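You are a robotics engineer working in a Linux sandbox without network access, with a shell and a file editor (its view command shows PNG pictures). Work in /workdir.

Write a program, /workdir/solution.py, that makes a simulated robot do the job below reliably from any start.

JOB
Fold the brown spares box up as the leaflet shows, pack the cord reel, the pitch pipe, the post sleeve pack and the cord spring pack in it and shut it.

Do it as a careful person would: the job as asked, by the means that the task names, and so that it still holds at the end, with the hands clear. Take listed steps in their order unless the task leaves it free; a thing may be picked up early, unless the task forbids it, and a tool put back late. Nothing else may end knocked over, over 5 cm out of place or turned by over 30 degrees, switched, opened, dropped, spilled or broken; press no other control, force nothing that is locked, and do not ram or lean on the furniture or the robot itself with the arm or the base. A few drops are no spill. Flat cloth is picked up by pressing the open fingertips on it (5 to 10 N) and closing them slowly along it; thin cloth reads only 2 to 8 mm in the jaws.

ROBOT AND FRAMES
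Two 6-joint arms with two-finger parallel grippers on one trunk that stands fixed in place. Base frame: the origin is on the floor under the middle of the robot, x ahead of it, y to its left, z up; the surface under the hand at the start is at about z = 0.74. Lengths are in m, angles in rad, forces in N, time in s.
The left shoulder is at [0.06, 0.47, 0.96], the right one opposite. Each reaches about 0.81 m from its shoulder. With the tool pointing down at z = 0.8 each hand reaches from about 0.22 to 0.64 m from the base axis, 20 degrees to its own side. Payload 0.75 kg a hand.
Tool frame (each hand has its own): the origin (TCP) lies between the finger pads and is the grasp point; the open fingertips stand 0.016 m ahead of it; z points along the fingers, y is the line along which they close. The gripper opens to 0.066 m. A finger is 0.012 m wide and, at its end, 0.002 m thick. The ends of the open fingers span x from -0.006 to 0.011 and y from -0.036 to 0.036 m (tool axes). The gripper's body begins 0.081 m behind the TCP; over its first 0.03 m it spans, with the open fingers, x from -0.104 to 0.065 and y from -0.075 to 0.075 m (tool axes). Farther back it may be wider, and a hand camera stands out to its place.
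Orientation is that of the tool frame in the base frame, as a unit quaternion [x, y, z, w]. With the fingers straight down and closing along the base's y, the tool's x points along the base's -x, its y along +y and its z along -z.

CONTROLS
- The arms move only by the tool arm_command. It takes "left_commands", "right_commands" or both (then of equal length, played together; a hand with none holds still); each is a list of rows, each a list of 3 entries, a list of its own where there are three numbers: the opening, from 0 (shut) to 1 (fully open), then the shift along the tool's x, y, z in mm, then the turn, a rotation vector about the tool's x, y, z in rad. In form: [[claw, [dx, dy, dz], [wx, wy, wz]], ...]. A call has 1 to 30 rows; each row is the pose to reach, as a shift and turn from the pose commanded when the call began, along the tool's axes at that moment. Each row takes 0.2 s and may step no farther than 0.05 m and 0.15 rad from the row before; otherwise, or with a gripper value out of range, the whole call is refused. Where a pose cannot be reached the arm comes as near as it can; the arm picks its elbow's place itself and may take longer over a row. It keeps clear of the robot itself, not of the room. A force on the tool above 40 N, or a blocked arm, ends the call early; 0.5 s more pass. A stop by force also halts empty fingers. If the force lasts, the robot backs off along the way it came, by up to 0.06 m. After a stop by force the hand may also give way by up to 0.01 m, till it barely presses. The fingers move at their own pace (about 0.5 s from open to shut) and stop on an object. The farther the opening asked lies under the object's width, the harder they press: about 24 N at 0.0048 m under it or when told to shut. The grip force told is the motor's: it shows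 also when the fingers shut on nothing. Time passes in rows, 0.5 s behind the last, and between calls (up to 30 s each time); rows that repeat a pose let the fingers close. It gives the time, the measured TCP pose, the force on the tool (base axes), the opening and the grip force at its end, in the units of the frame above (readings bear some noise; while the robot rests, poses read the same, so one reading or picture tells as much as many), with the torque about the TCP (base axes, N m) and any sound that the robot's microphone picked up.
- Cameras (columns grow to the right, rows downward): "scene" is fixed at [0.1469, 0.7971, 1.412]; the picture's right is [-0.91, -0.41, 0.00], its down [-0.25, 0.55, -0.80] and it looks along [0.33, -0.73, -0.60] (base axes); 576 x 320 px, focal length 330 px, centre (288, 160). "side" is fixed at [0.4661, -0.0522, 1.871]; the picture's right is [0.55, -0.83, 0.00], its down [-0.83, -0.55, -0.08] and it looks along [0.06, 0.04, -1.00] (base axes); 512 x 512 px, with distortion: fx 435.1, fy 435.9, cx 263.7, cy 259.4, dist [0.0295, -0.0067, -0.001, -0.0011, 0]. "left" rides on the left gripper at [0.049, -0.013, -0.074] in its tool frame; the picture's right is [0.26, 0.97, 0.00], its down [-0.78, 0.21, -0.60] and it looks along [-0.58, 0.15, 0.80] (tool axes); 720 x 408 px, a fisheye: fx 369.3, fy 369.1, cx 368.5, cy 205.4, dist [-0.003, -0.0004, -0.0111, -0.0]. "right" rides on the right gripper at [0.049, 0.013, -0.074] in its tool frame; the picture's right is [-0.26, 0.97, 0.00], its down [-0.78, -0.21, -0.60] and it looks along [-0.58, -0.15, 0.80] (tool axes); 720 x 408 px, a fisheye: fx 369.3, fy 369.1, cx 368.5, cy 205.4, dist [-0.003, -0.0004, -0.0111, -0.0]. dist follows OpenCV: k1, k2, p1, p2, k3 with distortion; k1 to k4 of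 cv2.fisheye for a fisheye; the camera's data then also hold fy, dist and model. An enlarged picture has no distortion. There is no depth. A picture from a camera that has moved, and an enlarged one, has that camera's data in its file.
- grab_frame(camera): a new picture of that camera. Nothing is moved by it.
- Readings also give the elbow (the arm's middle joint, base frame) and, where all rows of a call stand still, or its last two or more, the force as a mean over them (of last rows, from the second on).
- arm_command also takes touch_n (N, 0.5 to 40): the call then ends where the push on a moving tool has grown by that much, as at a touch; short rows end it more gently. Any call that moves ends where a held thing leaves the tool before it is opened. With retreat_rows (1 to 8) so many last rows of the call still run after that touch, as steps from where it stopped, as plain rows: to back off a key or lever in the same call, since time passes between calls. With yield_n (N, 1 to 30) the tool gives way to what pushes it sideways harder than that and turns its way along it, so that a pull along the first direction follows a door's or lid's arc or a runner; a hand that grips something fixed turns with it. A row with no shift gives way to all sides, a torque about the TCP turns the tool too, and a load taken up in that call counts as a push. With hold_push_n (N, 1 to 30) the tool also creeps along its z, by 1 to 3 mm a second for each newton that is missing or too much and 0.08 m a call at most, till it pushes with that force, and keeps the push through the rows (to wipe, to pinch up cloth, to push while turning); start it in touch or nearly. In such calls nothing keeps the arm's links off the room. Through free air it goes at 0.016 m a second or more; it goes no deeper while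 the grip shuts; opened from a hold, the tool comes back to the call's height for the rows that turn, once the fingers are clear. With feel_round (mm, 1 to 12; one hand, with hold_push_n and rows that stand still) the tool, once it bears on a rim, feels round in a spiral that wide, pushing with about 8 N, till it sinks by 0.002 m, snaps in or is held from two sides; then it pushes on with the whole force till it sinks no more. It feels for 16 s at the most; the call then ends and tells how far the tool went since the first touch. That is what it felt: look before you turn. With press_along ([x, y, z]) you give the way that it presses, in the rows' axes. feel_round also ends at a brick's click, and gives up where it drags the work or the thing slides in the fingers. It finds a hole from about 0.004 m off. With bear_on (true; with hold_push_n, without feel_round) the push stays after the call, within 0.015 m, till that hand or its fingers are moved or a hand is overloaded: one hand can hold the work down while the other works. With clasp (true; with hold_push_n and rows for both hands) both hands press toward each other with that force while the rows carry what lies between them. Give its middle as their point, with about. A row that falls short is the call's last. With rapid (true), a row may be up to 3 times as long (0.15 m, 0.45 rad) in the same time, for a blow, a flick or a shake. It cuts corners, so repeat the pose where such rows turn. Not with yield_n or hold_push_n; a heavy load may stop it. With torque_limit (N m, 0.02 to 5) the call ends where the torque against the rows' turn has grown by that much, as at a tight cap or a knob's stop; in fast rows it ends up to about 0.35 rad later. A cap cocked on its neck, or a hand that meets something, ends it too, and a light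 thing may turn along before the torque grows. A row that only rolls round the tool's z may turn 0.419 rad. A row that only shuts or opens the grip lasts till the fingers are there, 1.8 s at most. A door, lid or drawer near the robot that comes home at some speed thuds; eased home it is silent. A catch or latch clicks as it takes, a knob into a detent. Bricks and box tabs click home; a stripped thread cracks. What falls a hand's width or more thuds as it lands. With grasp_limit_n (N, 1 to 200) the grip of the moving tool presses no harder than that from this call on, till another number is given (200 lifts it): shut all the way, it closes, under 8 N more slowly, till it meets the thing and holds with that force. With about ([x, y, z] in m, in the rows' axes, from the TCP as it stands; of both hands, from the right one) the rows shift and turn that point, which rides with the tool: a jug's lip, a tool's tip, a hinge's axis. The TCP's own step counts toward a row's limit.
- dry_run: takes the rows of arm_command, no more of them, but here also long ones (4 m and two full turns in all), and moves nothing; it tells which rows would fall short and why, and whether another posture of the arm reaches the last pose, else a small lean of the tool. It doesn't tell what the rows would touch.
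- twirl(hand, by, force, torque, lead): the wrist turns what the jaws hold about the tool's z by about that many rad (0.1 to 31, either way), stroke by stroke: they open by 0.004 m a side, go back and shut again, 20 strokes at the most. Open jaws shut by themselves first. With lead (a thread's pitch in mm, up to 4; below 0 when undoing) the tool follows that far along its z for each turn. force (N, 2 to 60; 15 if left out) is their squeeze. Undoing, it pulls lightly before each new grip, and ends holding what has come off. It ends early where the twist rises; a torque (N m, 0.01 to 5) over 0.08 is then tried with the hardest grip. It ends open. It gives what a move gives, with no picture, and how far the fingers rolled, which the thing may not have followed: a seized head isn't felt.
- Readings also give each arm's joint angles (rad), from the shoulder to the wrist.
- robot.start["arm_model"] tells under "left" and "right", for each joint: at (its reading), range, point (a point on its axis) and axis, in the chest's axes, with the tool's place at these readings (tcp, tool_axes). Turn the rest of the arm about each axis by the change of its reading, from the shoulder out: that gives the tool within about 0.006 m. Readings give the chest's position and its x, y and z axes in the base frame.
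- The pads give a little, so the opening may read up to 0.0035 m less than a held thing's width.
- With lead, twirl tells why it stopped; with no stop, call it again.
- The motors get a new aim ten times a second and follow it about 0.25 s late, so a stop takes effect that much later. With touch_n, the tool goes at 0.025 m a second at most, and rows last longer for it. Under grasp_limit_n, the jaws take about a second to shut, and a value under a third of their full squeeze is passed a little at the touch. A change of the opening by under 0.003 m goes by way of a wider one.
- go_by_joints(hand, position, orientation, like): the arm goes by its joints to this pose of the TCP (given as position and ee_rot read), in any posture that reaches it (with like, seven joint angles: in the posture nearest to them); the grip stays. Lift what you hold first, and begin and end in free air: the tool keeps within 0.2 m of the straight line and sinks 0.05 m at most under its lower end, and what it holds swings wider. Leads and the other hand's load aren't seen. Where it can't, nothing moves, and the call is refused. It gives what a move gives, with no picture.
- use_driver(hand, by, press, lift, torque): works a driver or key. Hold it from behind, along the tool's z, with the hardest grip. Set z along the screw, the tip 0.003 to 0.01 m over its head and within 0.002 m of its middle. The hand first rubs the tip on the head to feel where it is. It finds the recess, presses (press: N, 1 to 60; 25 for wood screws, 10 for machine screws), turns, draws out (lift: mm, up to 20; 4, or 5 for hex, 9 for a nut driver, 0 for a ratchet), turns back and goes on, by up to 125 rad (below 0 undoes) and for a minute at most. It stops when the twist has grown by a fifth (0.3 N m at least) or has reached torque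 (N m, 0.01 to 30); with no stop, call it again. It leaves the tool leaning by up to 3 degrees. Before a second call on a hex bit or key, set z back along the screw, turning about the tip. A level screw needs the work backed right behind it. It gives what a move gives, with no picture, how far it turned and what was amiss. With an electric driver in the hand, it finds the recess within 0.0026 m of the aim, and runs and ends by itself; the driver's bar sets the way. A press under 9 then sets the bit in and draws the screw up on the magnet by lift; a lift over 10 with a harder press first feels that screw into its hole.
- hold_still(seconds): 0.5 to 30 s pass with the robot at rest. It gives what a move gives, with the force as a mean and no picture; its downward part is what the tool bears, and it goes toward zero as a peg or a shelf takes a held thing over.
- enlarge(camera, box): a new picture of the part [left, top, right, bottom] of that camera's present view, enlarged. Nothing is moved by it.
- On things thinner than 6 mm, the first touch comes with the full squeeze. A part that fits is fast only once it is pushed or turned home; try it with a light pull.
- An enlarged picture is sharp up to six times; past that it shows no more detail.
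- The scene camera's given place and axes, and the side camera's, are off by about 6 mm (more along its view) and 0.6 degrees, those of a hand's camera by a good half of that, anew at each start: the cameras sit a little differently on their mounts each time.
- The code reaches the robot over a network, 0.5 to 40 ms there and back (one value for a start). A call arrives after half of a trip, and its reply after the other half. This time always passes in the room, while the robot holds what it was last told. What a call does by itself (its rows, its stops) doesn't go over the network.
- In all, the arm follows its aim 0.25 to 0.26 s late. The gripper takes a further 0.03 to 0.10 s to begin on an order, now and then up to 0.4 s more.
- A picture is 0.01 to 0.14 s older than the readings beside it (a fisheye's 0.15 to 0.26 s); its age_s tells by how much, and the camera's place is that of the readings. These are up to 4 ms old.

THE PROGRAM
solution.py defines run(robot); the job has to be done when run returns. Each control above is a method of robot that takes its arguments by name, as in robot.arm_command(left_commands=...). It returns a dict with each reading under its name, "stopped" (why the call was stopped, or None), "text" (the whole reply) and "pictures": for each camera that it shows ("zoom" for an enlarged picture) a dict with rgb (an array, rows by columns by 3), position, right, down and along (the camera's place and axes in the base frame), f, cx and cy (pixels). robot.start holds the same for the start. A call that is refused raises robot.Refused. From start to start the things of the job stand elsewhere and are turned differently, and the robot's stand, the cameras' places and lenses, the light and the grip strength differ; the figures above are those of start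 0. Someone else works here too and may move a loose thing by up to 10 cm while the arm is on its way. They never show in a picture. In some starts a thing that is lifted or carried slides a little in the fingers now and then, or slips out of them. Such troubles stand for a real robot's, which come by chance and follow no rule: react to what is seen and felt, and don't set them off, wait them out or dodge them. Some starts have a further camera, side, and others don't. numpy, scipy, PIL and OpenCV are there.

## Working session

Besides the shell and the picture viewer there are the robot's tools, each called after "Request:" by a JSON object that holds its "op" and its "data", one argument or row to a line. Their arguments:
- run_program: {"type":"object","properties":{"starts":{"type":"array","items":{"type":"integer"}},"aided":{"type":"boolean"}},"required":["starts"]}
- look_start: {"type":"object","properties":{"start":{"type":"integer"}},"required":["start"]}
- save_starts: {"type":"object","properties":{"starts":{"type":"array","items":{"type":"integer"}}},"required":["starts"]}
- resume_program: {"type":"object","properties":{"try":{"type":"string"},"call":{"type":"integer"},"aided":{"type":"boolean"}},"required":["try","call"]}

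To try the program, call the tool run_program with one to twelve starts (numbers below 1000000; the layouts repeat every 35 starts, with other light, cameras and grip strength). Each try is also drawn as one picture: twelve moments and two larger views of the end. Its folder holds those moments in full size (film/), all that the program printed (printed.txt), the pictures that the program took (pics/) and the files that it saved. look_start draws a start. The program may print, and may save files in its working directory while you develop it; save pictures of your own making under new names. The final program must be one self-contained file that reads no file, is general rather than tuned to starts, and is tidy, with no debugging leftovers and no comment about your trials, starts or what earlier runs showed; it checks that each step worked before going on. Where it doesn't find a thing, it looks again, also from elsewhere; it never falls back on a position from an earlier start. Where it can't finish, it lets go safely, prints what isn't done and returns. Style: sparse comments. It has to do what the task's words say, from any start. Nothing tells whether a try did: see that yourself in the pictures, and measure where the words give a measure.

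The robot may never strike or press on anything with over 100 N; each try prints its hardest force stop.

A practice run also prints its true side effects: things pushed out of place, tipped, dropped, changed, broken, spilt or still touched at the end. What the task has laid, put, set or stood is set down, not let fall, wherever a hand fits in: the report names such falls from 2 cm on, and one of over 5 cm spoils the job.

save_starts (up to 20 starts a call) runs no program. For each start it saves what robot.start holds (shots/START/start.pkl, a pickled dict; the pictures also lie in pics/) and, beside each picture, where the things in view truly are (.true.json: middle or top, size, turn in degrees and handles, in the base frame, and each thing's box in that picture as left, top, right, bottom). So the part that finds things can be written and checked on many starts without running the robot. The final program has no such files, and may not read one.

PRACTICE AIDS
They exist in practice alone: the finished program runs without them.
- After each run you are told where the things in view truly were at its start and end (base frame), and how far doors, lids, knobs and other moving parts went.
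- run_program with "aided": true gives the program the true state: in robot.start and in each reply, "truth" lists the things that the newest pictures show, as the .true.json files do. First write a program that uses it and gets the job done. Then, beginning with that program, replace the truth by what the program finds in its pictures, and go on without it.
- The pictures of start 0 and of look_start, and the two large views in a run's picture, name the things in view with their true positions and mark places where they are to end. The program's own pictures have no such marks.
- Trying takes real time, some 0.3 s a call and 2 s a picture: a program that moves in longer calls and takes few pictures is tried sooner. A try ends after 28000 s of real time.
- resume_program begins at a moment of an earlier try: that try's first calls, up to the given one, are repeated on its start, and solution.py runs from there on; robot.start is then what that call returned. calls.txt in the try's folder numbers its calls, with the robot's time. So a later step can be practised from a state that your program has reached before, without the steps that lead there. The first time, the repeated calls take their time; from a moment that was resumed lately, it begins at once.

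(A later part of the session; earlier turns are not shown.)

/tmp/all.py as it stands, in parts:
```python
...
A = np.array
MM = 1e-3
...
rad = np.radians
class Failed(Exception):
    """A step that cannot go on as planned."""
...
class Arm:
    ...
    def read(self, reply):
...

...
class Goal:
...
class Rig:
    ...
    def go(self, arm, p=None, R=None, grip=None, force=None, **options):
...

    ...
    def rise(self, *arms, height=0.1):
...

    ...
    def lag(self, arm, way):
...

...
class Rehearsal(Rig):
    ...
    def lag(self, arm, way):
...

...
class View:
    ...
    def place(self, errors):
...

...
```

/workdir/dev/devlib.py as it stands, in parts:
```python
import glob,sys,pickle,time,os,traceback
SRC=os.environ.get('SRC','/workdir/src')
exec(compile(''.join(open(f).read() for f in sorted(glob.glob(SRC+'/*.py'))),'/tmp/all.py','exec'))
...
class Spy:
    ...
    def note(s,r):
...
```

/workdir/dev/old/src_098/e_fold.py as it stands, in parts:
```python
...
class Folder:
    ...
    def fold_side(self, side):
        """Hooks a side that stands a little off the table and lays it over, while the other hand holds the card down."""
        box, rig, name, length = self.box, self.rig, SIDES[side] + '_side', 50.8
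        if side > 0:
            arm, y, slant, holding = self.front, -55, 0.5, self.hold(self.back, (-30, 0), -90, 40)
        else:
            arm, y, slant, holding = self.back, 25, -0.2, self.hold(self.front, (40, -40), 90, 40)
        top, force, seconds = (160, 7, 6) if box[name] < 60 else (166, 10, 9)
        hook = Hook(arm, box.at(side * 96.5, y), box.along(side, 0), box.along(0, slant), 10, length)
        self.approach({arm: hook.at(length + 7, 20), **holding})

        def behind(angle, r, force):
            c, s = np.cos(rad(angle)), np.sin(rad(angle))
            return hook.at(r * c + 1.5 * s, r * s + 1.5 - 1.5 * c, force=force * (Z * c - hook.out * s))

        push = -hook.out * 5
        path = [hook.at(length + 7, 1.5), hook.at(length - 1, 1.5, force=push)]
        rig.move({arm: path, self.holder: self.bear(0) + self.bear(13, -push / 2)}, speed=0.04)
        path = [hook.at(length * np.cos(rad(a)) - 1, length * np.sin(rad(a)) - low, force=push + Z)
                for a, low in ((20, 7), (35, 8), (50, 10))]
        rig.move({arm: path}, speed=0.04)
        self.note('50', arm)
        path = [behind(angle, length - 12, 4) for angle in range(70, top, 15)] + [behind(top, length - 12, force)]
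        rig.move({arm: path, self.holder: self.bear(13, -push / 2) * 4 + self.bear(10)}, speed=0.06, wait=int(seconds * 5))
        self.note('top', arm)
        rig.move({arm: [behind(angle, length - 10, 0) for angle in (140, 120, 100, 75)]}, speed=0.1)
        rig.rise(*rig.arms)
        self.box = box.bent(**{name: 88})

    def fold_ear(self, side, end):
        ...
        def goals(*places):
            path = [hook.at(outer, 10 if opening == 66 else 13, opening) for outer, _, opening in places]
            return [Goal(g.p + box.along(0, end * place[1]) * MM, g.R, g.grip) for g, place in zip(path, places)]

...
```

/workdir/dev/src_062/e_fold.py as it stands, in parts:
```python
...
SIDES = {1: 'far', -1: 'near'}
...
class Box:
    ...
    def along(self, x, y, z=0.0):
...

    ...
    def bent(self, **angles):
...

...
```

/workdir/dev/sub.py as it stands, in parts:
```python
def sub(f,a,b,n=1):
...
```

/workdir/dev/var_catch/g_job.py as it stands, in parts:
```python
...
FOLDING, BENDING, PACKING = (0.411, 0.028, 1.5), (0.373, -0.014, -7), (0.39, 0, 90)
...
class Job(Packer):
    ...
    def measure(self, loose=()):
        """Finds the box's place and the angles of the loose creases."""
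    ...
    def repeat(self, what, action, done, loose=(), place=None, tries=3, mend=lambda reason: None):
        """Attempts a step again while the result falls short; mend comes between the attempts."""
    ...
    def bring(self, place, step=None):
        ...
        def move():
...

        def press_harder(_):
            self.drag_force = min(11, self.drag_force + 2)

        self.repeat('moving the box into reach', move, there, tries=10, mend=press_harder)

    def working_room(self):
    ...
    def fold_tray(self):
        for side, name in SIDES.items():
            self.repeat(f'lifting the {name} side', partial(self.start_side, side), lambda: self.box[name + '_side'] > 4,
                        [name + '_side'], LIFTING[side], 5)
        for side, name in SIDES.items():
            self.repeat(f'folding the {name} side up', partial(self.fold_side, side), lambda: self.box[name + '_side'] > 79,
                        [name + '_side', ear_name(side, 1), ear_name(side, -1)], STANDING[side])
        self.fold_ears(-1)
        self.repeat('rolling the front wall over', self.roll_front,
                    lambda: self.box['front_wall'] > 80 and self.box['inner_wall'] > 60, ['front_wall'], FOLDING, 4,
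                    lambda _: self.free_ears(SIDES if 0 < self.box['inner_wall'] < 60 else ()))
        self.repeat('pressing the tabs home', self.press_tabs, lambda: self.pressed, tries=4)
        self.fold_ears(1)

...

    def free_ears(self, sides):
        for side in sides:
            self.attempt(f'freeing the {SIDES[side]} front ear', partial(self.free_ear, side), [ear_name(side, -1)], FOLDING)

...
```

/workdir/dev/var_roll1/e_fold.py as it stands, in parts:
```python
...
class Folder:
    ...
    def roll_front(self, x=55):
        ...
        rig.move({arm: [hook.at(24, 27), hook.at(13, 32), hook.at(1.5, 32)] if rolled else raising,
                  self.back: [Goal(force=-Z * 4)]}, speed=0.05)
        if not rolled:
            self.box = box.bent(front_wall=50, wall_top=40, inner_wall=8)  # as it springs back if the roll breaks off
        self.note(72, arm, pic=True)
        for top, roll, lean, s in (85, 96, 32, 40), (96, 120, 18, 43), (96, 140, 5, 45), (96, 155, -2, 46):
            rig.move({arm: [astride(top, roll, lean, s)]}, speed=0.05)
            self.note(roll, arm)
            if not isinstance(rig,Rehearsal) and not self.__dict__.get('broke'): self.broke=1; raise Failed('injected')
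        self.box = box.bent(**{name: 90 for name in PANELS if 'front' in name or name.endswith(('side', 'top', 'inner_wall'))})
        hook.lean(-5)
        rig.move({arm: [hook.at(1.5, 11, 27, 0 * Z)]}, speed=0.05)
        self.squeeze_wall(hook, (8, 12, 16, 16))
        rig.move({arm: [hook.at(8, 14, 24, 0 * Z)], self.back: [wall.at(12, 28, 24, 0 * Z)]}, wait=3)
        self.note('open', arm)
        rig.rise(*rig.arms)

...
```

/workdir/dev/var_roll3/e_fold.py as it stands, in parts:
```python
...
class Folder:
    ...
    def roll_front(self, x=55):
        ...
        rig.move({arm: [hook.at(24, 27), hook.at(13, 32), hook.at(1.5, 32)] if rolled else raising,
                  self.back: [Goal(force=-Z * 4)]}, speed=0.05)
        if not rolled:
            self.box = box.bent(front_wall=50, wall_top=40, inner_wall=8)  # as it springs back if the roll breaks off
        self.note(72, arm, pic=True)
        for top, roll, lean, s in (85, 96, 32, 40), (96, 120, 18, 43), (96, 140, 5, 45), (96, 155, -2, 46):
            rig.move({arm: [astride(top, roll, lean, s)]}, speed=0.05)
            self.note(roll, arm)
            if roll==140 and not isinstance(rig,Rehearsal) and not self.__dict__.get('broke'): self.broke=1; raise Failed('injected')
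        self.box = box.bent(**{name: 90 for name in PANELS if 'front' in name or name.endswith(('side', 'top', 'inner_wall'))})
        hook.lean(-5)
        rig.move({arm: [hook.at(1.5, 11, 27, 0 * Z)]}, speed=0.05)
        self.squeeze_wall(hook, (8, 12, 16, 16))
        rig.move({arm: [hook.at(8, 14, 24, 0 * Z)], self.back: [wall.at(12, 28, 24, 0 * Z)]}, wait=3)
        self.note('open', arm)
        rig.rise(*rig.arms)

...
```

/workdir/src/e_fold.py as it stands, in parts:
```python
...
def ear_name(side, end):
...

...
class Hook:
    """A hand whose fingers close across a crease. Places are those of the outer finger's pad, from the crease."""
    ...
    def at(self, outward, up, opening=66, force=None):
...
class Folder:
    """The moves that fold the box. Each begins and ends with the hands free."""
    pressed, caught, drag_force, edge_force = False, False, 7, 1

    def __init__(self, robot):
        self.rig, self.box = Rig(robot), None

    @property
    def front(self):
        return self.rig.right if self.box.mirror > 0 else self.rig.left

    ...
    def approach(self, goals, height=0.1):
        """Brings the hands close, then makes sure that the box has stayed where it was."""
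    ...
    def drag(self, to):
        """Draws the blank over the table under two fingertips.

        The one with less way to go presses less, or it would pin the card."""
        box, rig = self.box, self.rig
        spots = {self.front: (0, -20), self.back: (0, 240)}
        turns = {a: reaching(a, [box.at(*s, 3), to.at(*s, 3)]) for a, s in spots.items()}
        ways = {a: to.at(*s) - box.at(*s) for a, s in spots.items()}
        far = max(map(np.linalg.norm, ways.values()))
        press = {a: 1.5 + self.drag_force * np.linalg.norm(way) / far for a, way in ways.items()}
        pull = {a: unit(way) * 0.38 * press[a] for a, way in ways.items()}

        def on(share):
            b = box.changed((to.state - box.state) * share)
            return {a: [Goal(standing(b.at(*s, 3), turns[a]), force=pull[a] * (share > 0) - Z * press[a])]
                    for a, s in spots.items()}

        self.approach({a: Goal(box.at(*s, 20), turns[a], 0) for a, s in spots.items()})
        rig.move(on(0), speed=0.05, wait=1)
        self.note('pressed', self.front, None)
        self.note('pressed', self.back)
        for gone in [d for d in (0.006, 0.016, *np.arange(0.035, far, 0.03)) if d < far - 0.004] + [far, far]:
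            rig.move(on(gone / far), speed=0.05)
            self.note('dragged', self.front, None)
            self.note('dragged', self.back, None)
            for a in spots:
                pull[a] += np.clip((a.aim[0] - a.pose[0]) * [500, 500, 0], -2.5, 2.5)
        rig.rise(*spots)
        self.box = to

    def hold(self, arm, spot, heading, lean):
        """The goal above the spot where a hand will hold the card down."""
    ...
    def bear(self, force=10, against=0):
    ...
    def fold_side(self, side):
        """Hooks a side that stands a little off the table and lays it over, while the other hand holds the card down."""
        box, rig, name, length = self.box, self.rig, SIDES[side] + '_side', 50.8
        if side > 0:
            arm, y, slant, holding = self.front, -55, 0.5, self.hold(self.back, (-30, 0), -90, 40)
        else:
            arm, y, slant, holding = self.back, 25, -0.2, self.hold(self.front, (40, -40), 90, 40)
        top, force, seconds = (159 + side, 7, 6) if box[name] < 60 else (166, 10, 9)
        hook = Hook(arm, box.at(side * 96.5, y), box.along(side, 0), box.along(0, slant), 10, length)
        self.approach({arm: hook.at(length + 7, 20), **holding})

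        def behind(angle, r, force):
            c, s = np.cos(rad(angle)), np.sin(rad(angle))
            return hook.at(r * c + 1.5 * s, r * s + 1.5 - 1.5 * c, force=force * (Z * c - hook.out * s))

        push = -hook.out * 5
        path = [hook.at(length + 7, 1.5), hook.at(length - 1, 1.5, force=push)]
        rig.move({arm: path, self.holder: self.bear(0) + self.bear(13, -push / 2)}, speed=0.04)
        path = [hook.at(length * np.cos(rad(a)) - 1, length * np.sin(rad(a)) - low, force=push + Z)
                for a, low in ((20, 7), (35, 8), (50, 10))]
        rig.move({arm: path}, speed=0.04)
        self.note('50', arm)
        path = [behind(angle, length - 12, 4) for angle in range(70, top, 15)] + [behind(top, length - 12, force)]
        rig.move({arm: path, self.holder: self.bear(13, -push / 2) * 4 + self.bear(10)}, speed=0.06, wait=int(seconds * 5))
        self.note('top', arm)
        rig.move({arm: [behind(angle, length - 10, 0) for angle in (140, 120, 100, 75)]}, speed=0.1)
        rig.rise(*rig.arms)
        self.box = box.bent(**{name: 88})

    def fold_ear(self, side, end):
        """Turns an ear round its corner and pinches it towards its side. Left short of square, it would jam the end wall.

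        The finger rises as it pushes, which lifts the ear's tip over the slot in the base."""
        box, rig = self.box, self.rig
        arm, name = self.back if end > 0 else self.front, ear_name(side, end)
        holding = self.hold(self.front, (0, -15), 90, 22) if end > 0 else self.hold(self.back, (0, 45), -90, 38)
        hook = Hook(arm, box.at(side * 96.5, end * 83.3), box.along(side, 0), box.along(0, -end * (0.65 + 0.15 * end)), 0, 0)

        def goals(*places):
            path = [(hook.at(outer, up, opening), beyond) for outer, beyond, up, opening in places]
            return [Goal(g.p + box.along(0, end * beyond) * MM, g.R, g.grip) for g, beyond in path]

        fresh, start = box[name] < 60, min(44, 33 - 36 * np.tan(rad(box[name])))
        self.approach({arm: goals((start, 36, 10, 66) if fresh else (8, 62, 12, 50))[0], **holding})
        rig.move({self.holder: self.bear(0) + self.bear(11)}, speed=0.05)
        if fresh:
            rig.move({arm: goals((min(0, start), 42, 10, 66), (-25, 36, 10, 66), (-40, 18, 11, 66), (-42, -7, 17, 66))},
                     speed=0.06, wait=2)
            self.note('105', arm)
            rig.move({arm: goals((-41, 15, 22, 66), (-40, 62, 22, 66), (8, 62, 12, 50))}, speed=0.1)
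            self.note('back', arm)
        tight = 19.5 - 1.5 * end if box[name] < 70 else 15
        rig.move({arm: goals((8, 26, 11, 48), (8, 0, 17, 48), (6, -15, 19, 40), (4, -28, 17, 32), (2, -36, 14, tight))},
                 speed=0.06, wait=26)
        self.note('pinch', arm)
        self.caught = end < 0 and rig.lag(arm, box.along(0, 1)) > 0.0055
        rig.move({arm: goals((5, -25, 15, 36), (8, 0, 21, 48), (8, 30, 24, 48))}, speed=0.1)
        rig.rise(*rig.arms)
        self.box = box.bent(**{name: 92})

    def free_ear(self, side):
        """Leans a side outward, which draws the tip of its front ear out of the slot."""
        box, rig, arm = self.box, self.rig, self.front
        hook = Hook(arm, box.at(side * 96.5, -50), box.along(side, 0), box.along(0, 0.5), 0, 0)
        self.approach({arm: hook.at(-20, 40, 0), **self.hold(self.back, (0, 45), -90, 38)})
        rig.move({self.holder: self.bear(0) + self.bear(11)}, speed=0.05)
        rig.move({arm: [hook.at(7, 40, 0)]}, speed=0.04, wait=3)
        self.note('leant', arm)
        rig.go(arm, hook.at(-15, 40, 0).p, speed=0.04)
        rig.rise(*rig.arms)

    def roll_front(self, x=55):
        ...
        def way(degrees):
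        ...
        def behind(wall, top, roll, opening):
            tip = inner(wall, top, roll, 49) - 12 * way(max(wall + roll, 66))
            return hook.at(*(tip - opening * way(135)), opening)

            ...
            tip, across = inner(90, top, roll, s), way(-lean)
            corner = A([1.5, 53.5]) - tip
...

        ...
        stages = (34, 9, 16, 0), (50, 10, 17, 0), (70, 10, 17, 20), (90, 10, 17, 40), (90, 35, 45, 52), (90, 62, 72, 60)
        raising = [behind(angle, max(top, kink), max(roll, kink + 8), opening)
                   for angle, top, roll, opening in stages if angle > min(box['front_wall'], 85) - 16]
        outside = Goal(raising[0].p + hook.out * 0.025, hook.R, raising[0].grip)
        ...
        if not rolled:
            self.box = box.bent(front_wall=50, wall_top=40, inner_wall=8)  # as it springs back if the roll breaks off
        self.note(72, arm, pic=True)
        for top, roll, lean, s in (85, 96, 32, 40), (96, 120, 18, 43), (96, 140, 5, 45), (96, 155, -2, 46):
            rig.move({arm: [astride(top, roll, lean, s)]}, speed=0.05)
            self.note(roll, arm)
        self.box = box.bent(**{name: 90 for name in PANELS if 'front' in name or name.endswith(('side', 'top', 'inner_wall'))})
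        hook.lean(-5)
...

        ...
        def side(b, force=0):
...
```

```bash
cd /workdir; cat > /tmp/e3.py <<'E'
import sys; sys.path.insert(0,'dev')
from sub import sub
F='src/e_fold.py'
sub(F,"pressed, caught, drag_force, edge_force = False, False, 7, 1","pressed, caught, edge_force = False, False, 1")
sub(F,"1.5 + self.drag_force * np","1.5 + 6 * np")
sub(F,"(159 + side, 7, 6)","(160, 7, 6)")
s=open(F).read()
a=s.index("    def fold_ear("); b=s.index("    def free_ear(")
s=s[:a]+'''    def fold_ear(self, side, end):
        """Turns an ear round its corner and pinches it towards its side. Left short of square, it would jam the end wall."""
        box, rig = self.box, self.rig
        arm, name = self.back if end > 0 else self.front, ear_name(side, end)
        holding = self.hold(self.front, (0, -15), 90, 22) if end > 0 else self.hold(self.back, (0, 45), -90, 38)
        hook = Hook(arm, box.at(side * 96.5, end * 83.3), box.along(side, 0), box.along(0, -end * (0.65 + 0.15 * end)), 0, 0)

        def goals(*places):
            path = [hook.at(outer, 10 if opening == 66 else 13, opening) for outer, _, opening in places]
            return [Goal(g.p + box.along(0, end * place[1]) * MM, g.R, g.grip) for g, place in zip(path, places)]

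        fresh, start = box[name] < 60, min(44, 33 - 36 * np.tan(rad(box[name])))
        tight = 19.5 - 1.5 * end if box[name] < 70 else 15
        self.approach({arm: goals((start, 36, 66) if fresh else (17, 62, 55))[0], **holding})
        rig.move({self.holder: self.bear(0) + self.bear(11)}, speed=0.05)
        if fresh:
            rig.move({arm: goals((min(0, start), 42, 66), (-25, 36, 66), (-40, 18, 66), (-42, -7, 66))}, speed=0.06, wait=2)
            self.note('105', arm)
            rig.move({arm: goals((-40, 62, 66), (17, 62, 55))}, speed=0.1)
            self.note('back', arm)
        # the outer finger keeps well off the side till it is past the corner
        rig.move({arm: goals((17, 0, 55), (16, -10, 51), (9, -20, 40), (4, -28, 32), (2, -36, tight))}, speed=0.06, wait=26)
        self.note('pinch', arm)
        self.caught = end < 0 and rig.lag(arm, box.along(0, 1)) > 0.0055
        rig.move({arm: goals((5, -25, 36), (12, 0, 52), (12, 30, 52))}, speed=0.1)
        rig.rise(*rig.arms)
        self.box = box.bent(**{name: 92})

'''+s[b:]
open(F,'w').write(s)
sub(F,"rig.move({arm: [hook.at(7, 40, 0)]}, speed=0.04, wait=3)","rig.go(arm, hook.at(3, 40, 0).p, speed=0.04, wait=3)")
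sub(F,"- 12 * way(max(wall + roll, 66))","- (12 + kink / 8) * way(max(wall + roll, 66))")
sub(F,'''        raising = [behind(angle, max(top, kink), max(roll, kink + 8), opening)
''','''        raising = [behind(angle, *(A([top, roll]) + kink * (1 - top / 62)), opening)
''')
sub(F,'''            self.box = box.bent(front_wall=50, wall_top=40, inner_wall=8)  # as it springs back if the roll breaks off
        self.note(72, arm, pic=True)
''','''            self.box = box.bent(front_wall=50, wall_top=max(kink, 55))  # as it springs back if the roll breaks off
        self.note(72, arm, pic=True)
        if rig.lag(arm, -Z) > 0.017:
            raise Failed('the front panel has sprung between the fingers')
''')
G='src/g_job.py'
sub(G,'''        def press_harder(_):
            self.drag_force = min(11, self.drag_force + 2)

        self.repeat('moving the box into reach', move, there, tries=10, mend=press_harder)
''','''        self.repeat('moving the box into reach', move, there, tries=12)
''')
sub(G,'''        self.repeat('rolling the front wall over', self.roll_front,
                    lambda: self.box['front_wall'] > 80 and self.box['inner_wall'] > 60, ['front_wall'], FOLDING, 4,
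                    lambda _: self.free_ears(SIDES if 0 < self.box['inner_wall'] < 60 else ()))
''','''        self.fold_front()
''')
sub(G,'''    def free_ears(self, sides):
''','''    def fold_front(self):
        def rolled():
            return self.box['inner_wall'] > 60

        def mend(_):
            if self.box['wall_top'] > 0 and not rolled():
                self.measure(['front_wall', 'wall_top'])
                self.free_ears(SIDES)

        self.repeat('rolling the front wall over', self.roll_front, lambda: rolled() and self.box['front_wall'] > 80,
                    ['front_wall'], FOLDING, 4, mend)

    def free_ears(self, sides):
''')
E
python3 /tmp/e3.py
cat > dev/variants.py <<'E'
import shutil,os
def make(name,*pairs):
    d=f'/workdir/dev/var_{name}'; shutil.rmtree(d,ignore_errors=True); shutil.copytree('/workdir/src',d)
    s=open(d+'/e_fold.py').read()
    for a,b in pairs:
        assert s.count(a)==1,(name,a,s.count(a)); s=s.replace(a,b)
    open(d+'/e_fold.py','w').write(s)
ONCE="if not isinstance(rig,Rehearsal) and not self.__dict__.get('broke'): self.broke=1; raise Failed('injected')"
make('inward',("hook.at(outer, 10 if opening == 66","hook.at(outer - 5 * (outer > 12), 10 if opening == 66"))
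make('roll1',("            self.note(roll, arm)\n","            self.note(roll, arm)\n            "+ONCE+"\n"))
make('roll3',("            self.note(roll, arm)\n","            self.note(roll, arm)\n            "+ONCE.replace('if not','if roll==140 and not',1)+"\n"))
E
python3 dev/variants.py; for n in 0 10; do ./fk.sh $n | grep "ear\|END\|rolling" | cut -c1-200; done; for v in roll1; do SRC=/workdir/dev/var_$v ./fk.sh 0 | cut -c1-230 | sed -n '/rolling/,/back ear/p' | head -12; done
sed -n '/def roll_front/,/def squeeze_wall/p' src/e_fold.py
grep -n "" runs/098_start115/calls.txt | sed -n 185,262p | awk '{printf "%s %s %s | ", $1,$2,$4}'; ls runs/099_start115/*.pkl
```

```text
[77] t=138 lifting the near side | handsS=44 plat=18 -foot=-395 q4=45 box=91 hands=45
[99] t=183 folding the near side up | handsS=56 plat=19 -foot=-493 q4=63 box=52 hands=45
[108] t=207 folding the far front ear in | handsS=50 plat=158 -foot=-537 q4=59 box=60 hands=50
[118] t=231 folding the near front ear in | handsS=45 plat=55 -foot=-458 q4=38 box=57 hands=75
[130] t=265 rolling the front wall over | handsS=25 plat=216 -foot=-545 q4=70 box=49 hands=29
[163] t=326 folding the far back ear in | handsS=42 plat=154 -foot=-554 q4=64 box=60 hands=41
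[176] t=364 folding the near back ear in | handsS=66 plat=64 -foot=-445 q4=44 box=57 hands=41
[254] t=544 folding the near wing in | handsS=77 plat=54 -foot=-509 q4=51 box=21 hands=147
[394] t=839 END
[56] t=110 lifting the near side | handsS=44 plat=18 -foot=-395 q4=45 box=91 hands=45
[78] t=156 folding the near side up | handsS=56 plat=19 -foot=-493 q4=63 box=52 hands=45
[87] t=179 folding the far front ear in | handsS=50 plat=158 -foot=-537 q4=59 box=60 hands=50
[97] t=204 folding the near front ear in | handsS=45 plat=55 -foot=-458 q4=38 box=57 hands=75
[109] t=237 rolling the front wall over | handsS=25 plat=216 -foot=-545 q4=70 box=49 hands=29
[142] t=298 folding the far back ear in | handsS=42 plat=154 -foot=-554 q4=64 box=60 hands=41
[155] t=337 folding the near back ear in | handsS=66 plat=64 -foot=-445 q4=44 box=57 hands=41
[233] t=517 folding the near wing in | handsS=77 plat=54 -foot=-509 q4=51 box=21 hands=147
[371] t=804 END
[130] t=265 rolling the front wall over | [138] FAILED: injected |Once more, rolling the front wall over: injected. | handsS=69 plat=216 -foot=-545 q4=70 box=49 hands=54
[150] t=296 freeing the far front ear | handsS=43 plat=158 -foot=-529 q4=59 box=36 hands=42
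[157] t=311 freeing the near front ear | handsS=40 plat=60 -foot=-458 q4=45 box=36 hands=42
[164] t=325 rolling the front wall over | handsS=25 plat=220 -foot=-545 q4=70 box=24 hands=29
[179] t=353 pressing the tabs home | handsS=62 plat=164 -foot=-511 q4=99 box=48 hands=96
[194] t=380 folding the far back ear in | handsS=42 plat=154 -foot=-554 q4=64 box=60 hands=41
    def roll_front(self, x=55):
        """Lifts the tray by a side to get under the front panel, then raises it and rolls the inner wall over the ears."""
        box, rig, arm = self.box, self.rig, self.front
        hook = Hook(arm, box.at(x, -86.6), box.along(0, -1), 0 * Z, 45, 107)
        wall = Hook(self.back, box.at(96.5, 35), box.along(1, 0), box.along(0, -0.8), 0, 0)

        def way(degrees):
            return A([np.cos(rad(degrees)), np.sin(rad(degrees))])

        def inner(wall, top, roll, s):
            return A([0, 1.5]) + 50.9 * way(wall) + 6.8 * way(wall + top) + s * way(wall + roll) + 1.5 * way(wall + roll - 90)

        def behind(wall, top, roll, opening):
            tip = inner(wall, top, roll, 49) - (12 + kink / 8) * way(max(wall + roll, 66))
            return hook.at(*(tip - opening * way(135)), opening)

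        def astride(top, roll, lean, s):
            tip, across = inner(90, top, roll, s), way(-lean)
            corner = A([1.5, 53.5]) - tip
            opening = max((1.5 - tip[0]) / across[0], corner @ across - 0.08 * corner @ way(90 - lean))
            hook.lean(lean)
            return hook.at(*(tip + across * opening), opening, -Z * 3)

        flat, rolled, kink = box['front_wall'] < 35, box['inner_wall'] > 60, box['wall_top']
        stages = (34, 9, 16, 0), (50, 10, 17, 0), (70, 10, 17, 20), (90, 10, 17, 40), (90, 35, 45, 52), (90, 62, 72, 60)
        raising = [behind(angle, *(A([top, roll]) + kink * (1 - top / 62)), opening)
                   for angle, top, roll, opening in stages if angle > min(box['front_wall'], 85) - 16]
        outside = Goal(raising[0].p + hook.out * 0.025, hook.R, raising[0].grip)
        self.approach({arm: hook.at(54, 22, 66) if rolled else hook.at(122, 12, 0) if flat else outside,
                       self.back: wall.at(15, 28, 30)})
        rig.move({self.back: [wall.at(1.5, 28, 0)]}, wait=3)
        if flat and not rolled:
            rig.move({self.back: [wall.at(1.5, 62, 0)]}, speed=0.05, wait=1)
            rig.move({arm: [hook.at(116, 7, 0), hook.at(100, 7, 0)]}, speed=0.05)
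            self.note('under', arm)
            rig.move({arm: [behind(13, 4, 6, 0), behind(20, 6, 10, 0)],
                      self.back: [wall.at(1.5, 40, 0), wall.at(1.5, 28, 0, -Z * 4)]}, speed=0.04)
        rig.move({arm: [hook.at(24, 27), hook.at(13, 32), hook.at(1.5, 32)] if rolled else raising,
                  self.back: [Goal(force=-Z * 4)]}, speed=0.05)
        if not rolled:
            self.box = box.bent(front_wall=50, wall_top=max(kink, 55))  # as it springs back if the roll breaks off
        self.note(72, arm, pic=True)
        if rig.lag(arm, -Z) > 0.017:
            raise Failed('the front panel has sprung between the fingers')
        for top, roll, lean, s in (85, 96, 32, 40), (96, 120, 18, 43), (96, 140, 5, 45), (96, 155, -2, 46):
            rig.move({arm: [astride(top, roll, lean, s)]}, speed=0.05)
            self.note(roll, arm)
        self.box = box.bent(**{name: 90 for name in PANELS if 'front' in name or name.endswith(('side', 'top', 'inner_wall'))})
        hook.lean(-5)
        rig.move({arm: [hook.at(1.5, 11, 27, 0 * Z)]}, speed=0.05)
        self.squeeze_wall(hook, (8, 12, 16, 16))
        rig.move({arm: [hook.at(8, 14, 24, 0 * Z)], self.back: [wall.at(12, 28, 24, 0 * Z)]}, wait=3)
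        self.note('open', arm)
        rig.rise(*rig.arms)

    def squeeze_wall(self, hook, pulls=()):
185:185 229.1 arm_command | 186:186 230.0 arm_command | 187:187 230.1 grab_frame | 188:188 230.1 grab_frame | 189:189 231.7 arm_command | 190:190 233.4 arm_command | 191:191 237.9 arm_command | 192:192 242.3 arm_command | 193:193 243.8 arm_command | 194:194 245.4 arm_command | 195:195 249.2 arm_command | 196:196 249.2 grab_frame | 197:197 249.2 grab_frame | 198:198 249.3 enlarge | 199:199 253.1 arm_command | 200:200 254.2 arm_command | 201:201 255.1 arm_command | 202:202 255.1 grab_frame | 203:203 255.2 grab_frame | 204:204 256.6 arm_command | 205:205 259.9 arm_command | 206:206 261.9 arm_command | 207:207 266.2 arm_command | 208:208 270.3 arm_command | 209:209 271.8 arm_command | 210:210 273.3 arm_command | 211:211 276.3 arm_command | 212:212 276.3 grab_frame | 213:213 276.3 grab_frame | 214:214 276.4 enlarge | 215:215 279.7 arm_command | 216:216 280.9 arm_command | 217:217 281.8 arm_command | 218:218 282.7 arm_command | 219:219 283.6 arm_command | 220:220 284.5 arm_command | 221:221 284.5 grab_frame | 222:222 284.6 grab_frame | 223:223 286.2 arm_command | 224:224 289.6 arm_command | 225:225 291.5 arm_command | 226:226 295.8 arm_command | 227:227 299.9 arm_command | 228:228 301.5 arm_command | 229:229 303.0 arm_command | 230:230 305.9 arm_command | 231:231 305.9 grab_frame | 232:232 306.0 grab_frame | 233:233 306.0 enlarge | 234:234 311.0 arm_command | 235:235 315.5 arm_command | 236:236 316.6 arm_command | 237:237 317.6 arm_command | 238:238 318.5 arm_command | 239:239 319.4 arm_command | 240:240 320.3 arm_command | 241:241 320.3 grab_frame | 242:242 320.4 grab_frame | 243:243 321.7 arm_command | 244:244 323.2 arm_command | 245:245 324.4 arm_command | 246:246 326.1 arm_command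 | 247:247 329.4 arm_command | 248:248 330.9 arm_command | 249:249 332.1 arm_command | 250:250 333.4 arm_command | 251:251 335.1 arm_command | 252:252 336.6 arm_command | 253:253 337.8 arm_command | 254:254 338.9 arm_command | 255:255 340.0 arm_command | 256:256 341.1 arm_command | 257:257 342.2 arm_command | 258:258 343.3 arm_command | 259:259 344.1 go_by_joints | 260:260 344.8 go_by_joints | 261:261 348.4 arm_command | 262:262 351.9 arm_command | runs/099_start115/state_0033.pkl
runs/099_start115/state_0048.pkl
runs/099_start115/state_0055.pkl
runs/099_start115/state_0075.pkl
runs/099_start115/state_0110.pkl
runs/099_start115/state_0132.pkl
runs/099_start115/state_0154.pkl
runs/099_start115/state_0172.pkl
runs/099_start115/state_0190.pkl
runs/099_start115/state_0206.pkl
runs/099_start115/state_0222.pkl
runs/099_start115/state_0249.pkl
runs/099_start115/state_0267.pkl
runs/099_start115/state_0283.pkl
runs/099_start115/state_0309.pkl
runs/099_start115/state_0322.pkl
```

```bash
cd /workdir; cat solution.py | head -60; cat dev/variants.py; cat build.sh; wc -l src/*.py
```

```text
import sys,os,pickle; sys.path.insert(0,'/workdir/dev')
import numpy as np
V={24:'catch',15:'catch',4:'catch',3:'catch',8:'roll1',11:'roll1',1:'roll3',9:'raise'}
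def run(robot):
    for n,v in V.items():
        s=pickle.load(open(f'/workdir/shots/{n}/start.pkl','rb'))
        if all(np.abs(np.array(s[k])-robot.start[k]).max()<0.0015 for k in('left_position','right_position')): os.environ['SRC']='/workdir/dev/var_'+v
    import devlib
    print(devlib.SRC)
    devlib.dev_run(robot,trust=False,pics=False,notes=True,stop='back ear')
import shutil,os
def make(name,*pairs):
    d=f'/workdir/dev/var_{name}'; shutil.rmtree(d,ignore_errors=True); shutil.copytree('/workdir/src',d)
    s=open(d+'/e_fold.py').read()
    for a,b in pairs:
        assert s.count(a)==1,(name,a,s.count(a)); s=s.replace(a,b)
    open(d+'/e_fold.py','w').write(s)
ONCE="if not isinstance(rig,Rehearsal) and not self.__dict__.get('broke'): self.broke=1; raise Failed('injected')"
make('inward',("hook.at(outer, 10 if opening == 66","hook.at(outer - 5 * (outer > 12), 10 if opening == 66"))
make('roll1',("            self.note(roll, arm)\n","            self.note(roll, arm)\n            "+ONCE+"\n"))
make('roll3',("            self.note(roll, arm)\n","            self.note(roll, arm)\n            "+ONCE.replace('if not','if roll==140 and not',1)+"\n"))
# build.sh: the self-contained program from src
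cat src/*.py | grep -v '^ *self\.note\|^ *self\.score = ' > final.py && python3 -m py_compile final.py && python3 -m pyflakes final.py 2>/dev/null; grep -n "note" final.py; wc -l final.py
   68 src/a_base.py
  390 src/b_arm.py
  121 src/c_box.py
  336 src/d_view.py
  570 src/e_fold.py
  150 src/f_pack.py
  309 src/g_job.py
 1944 total
```

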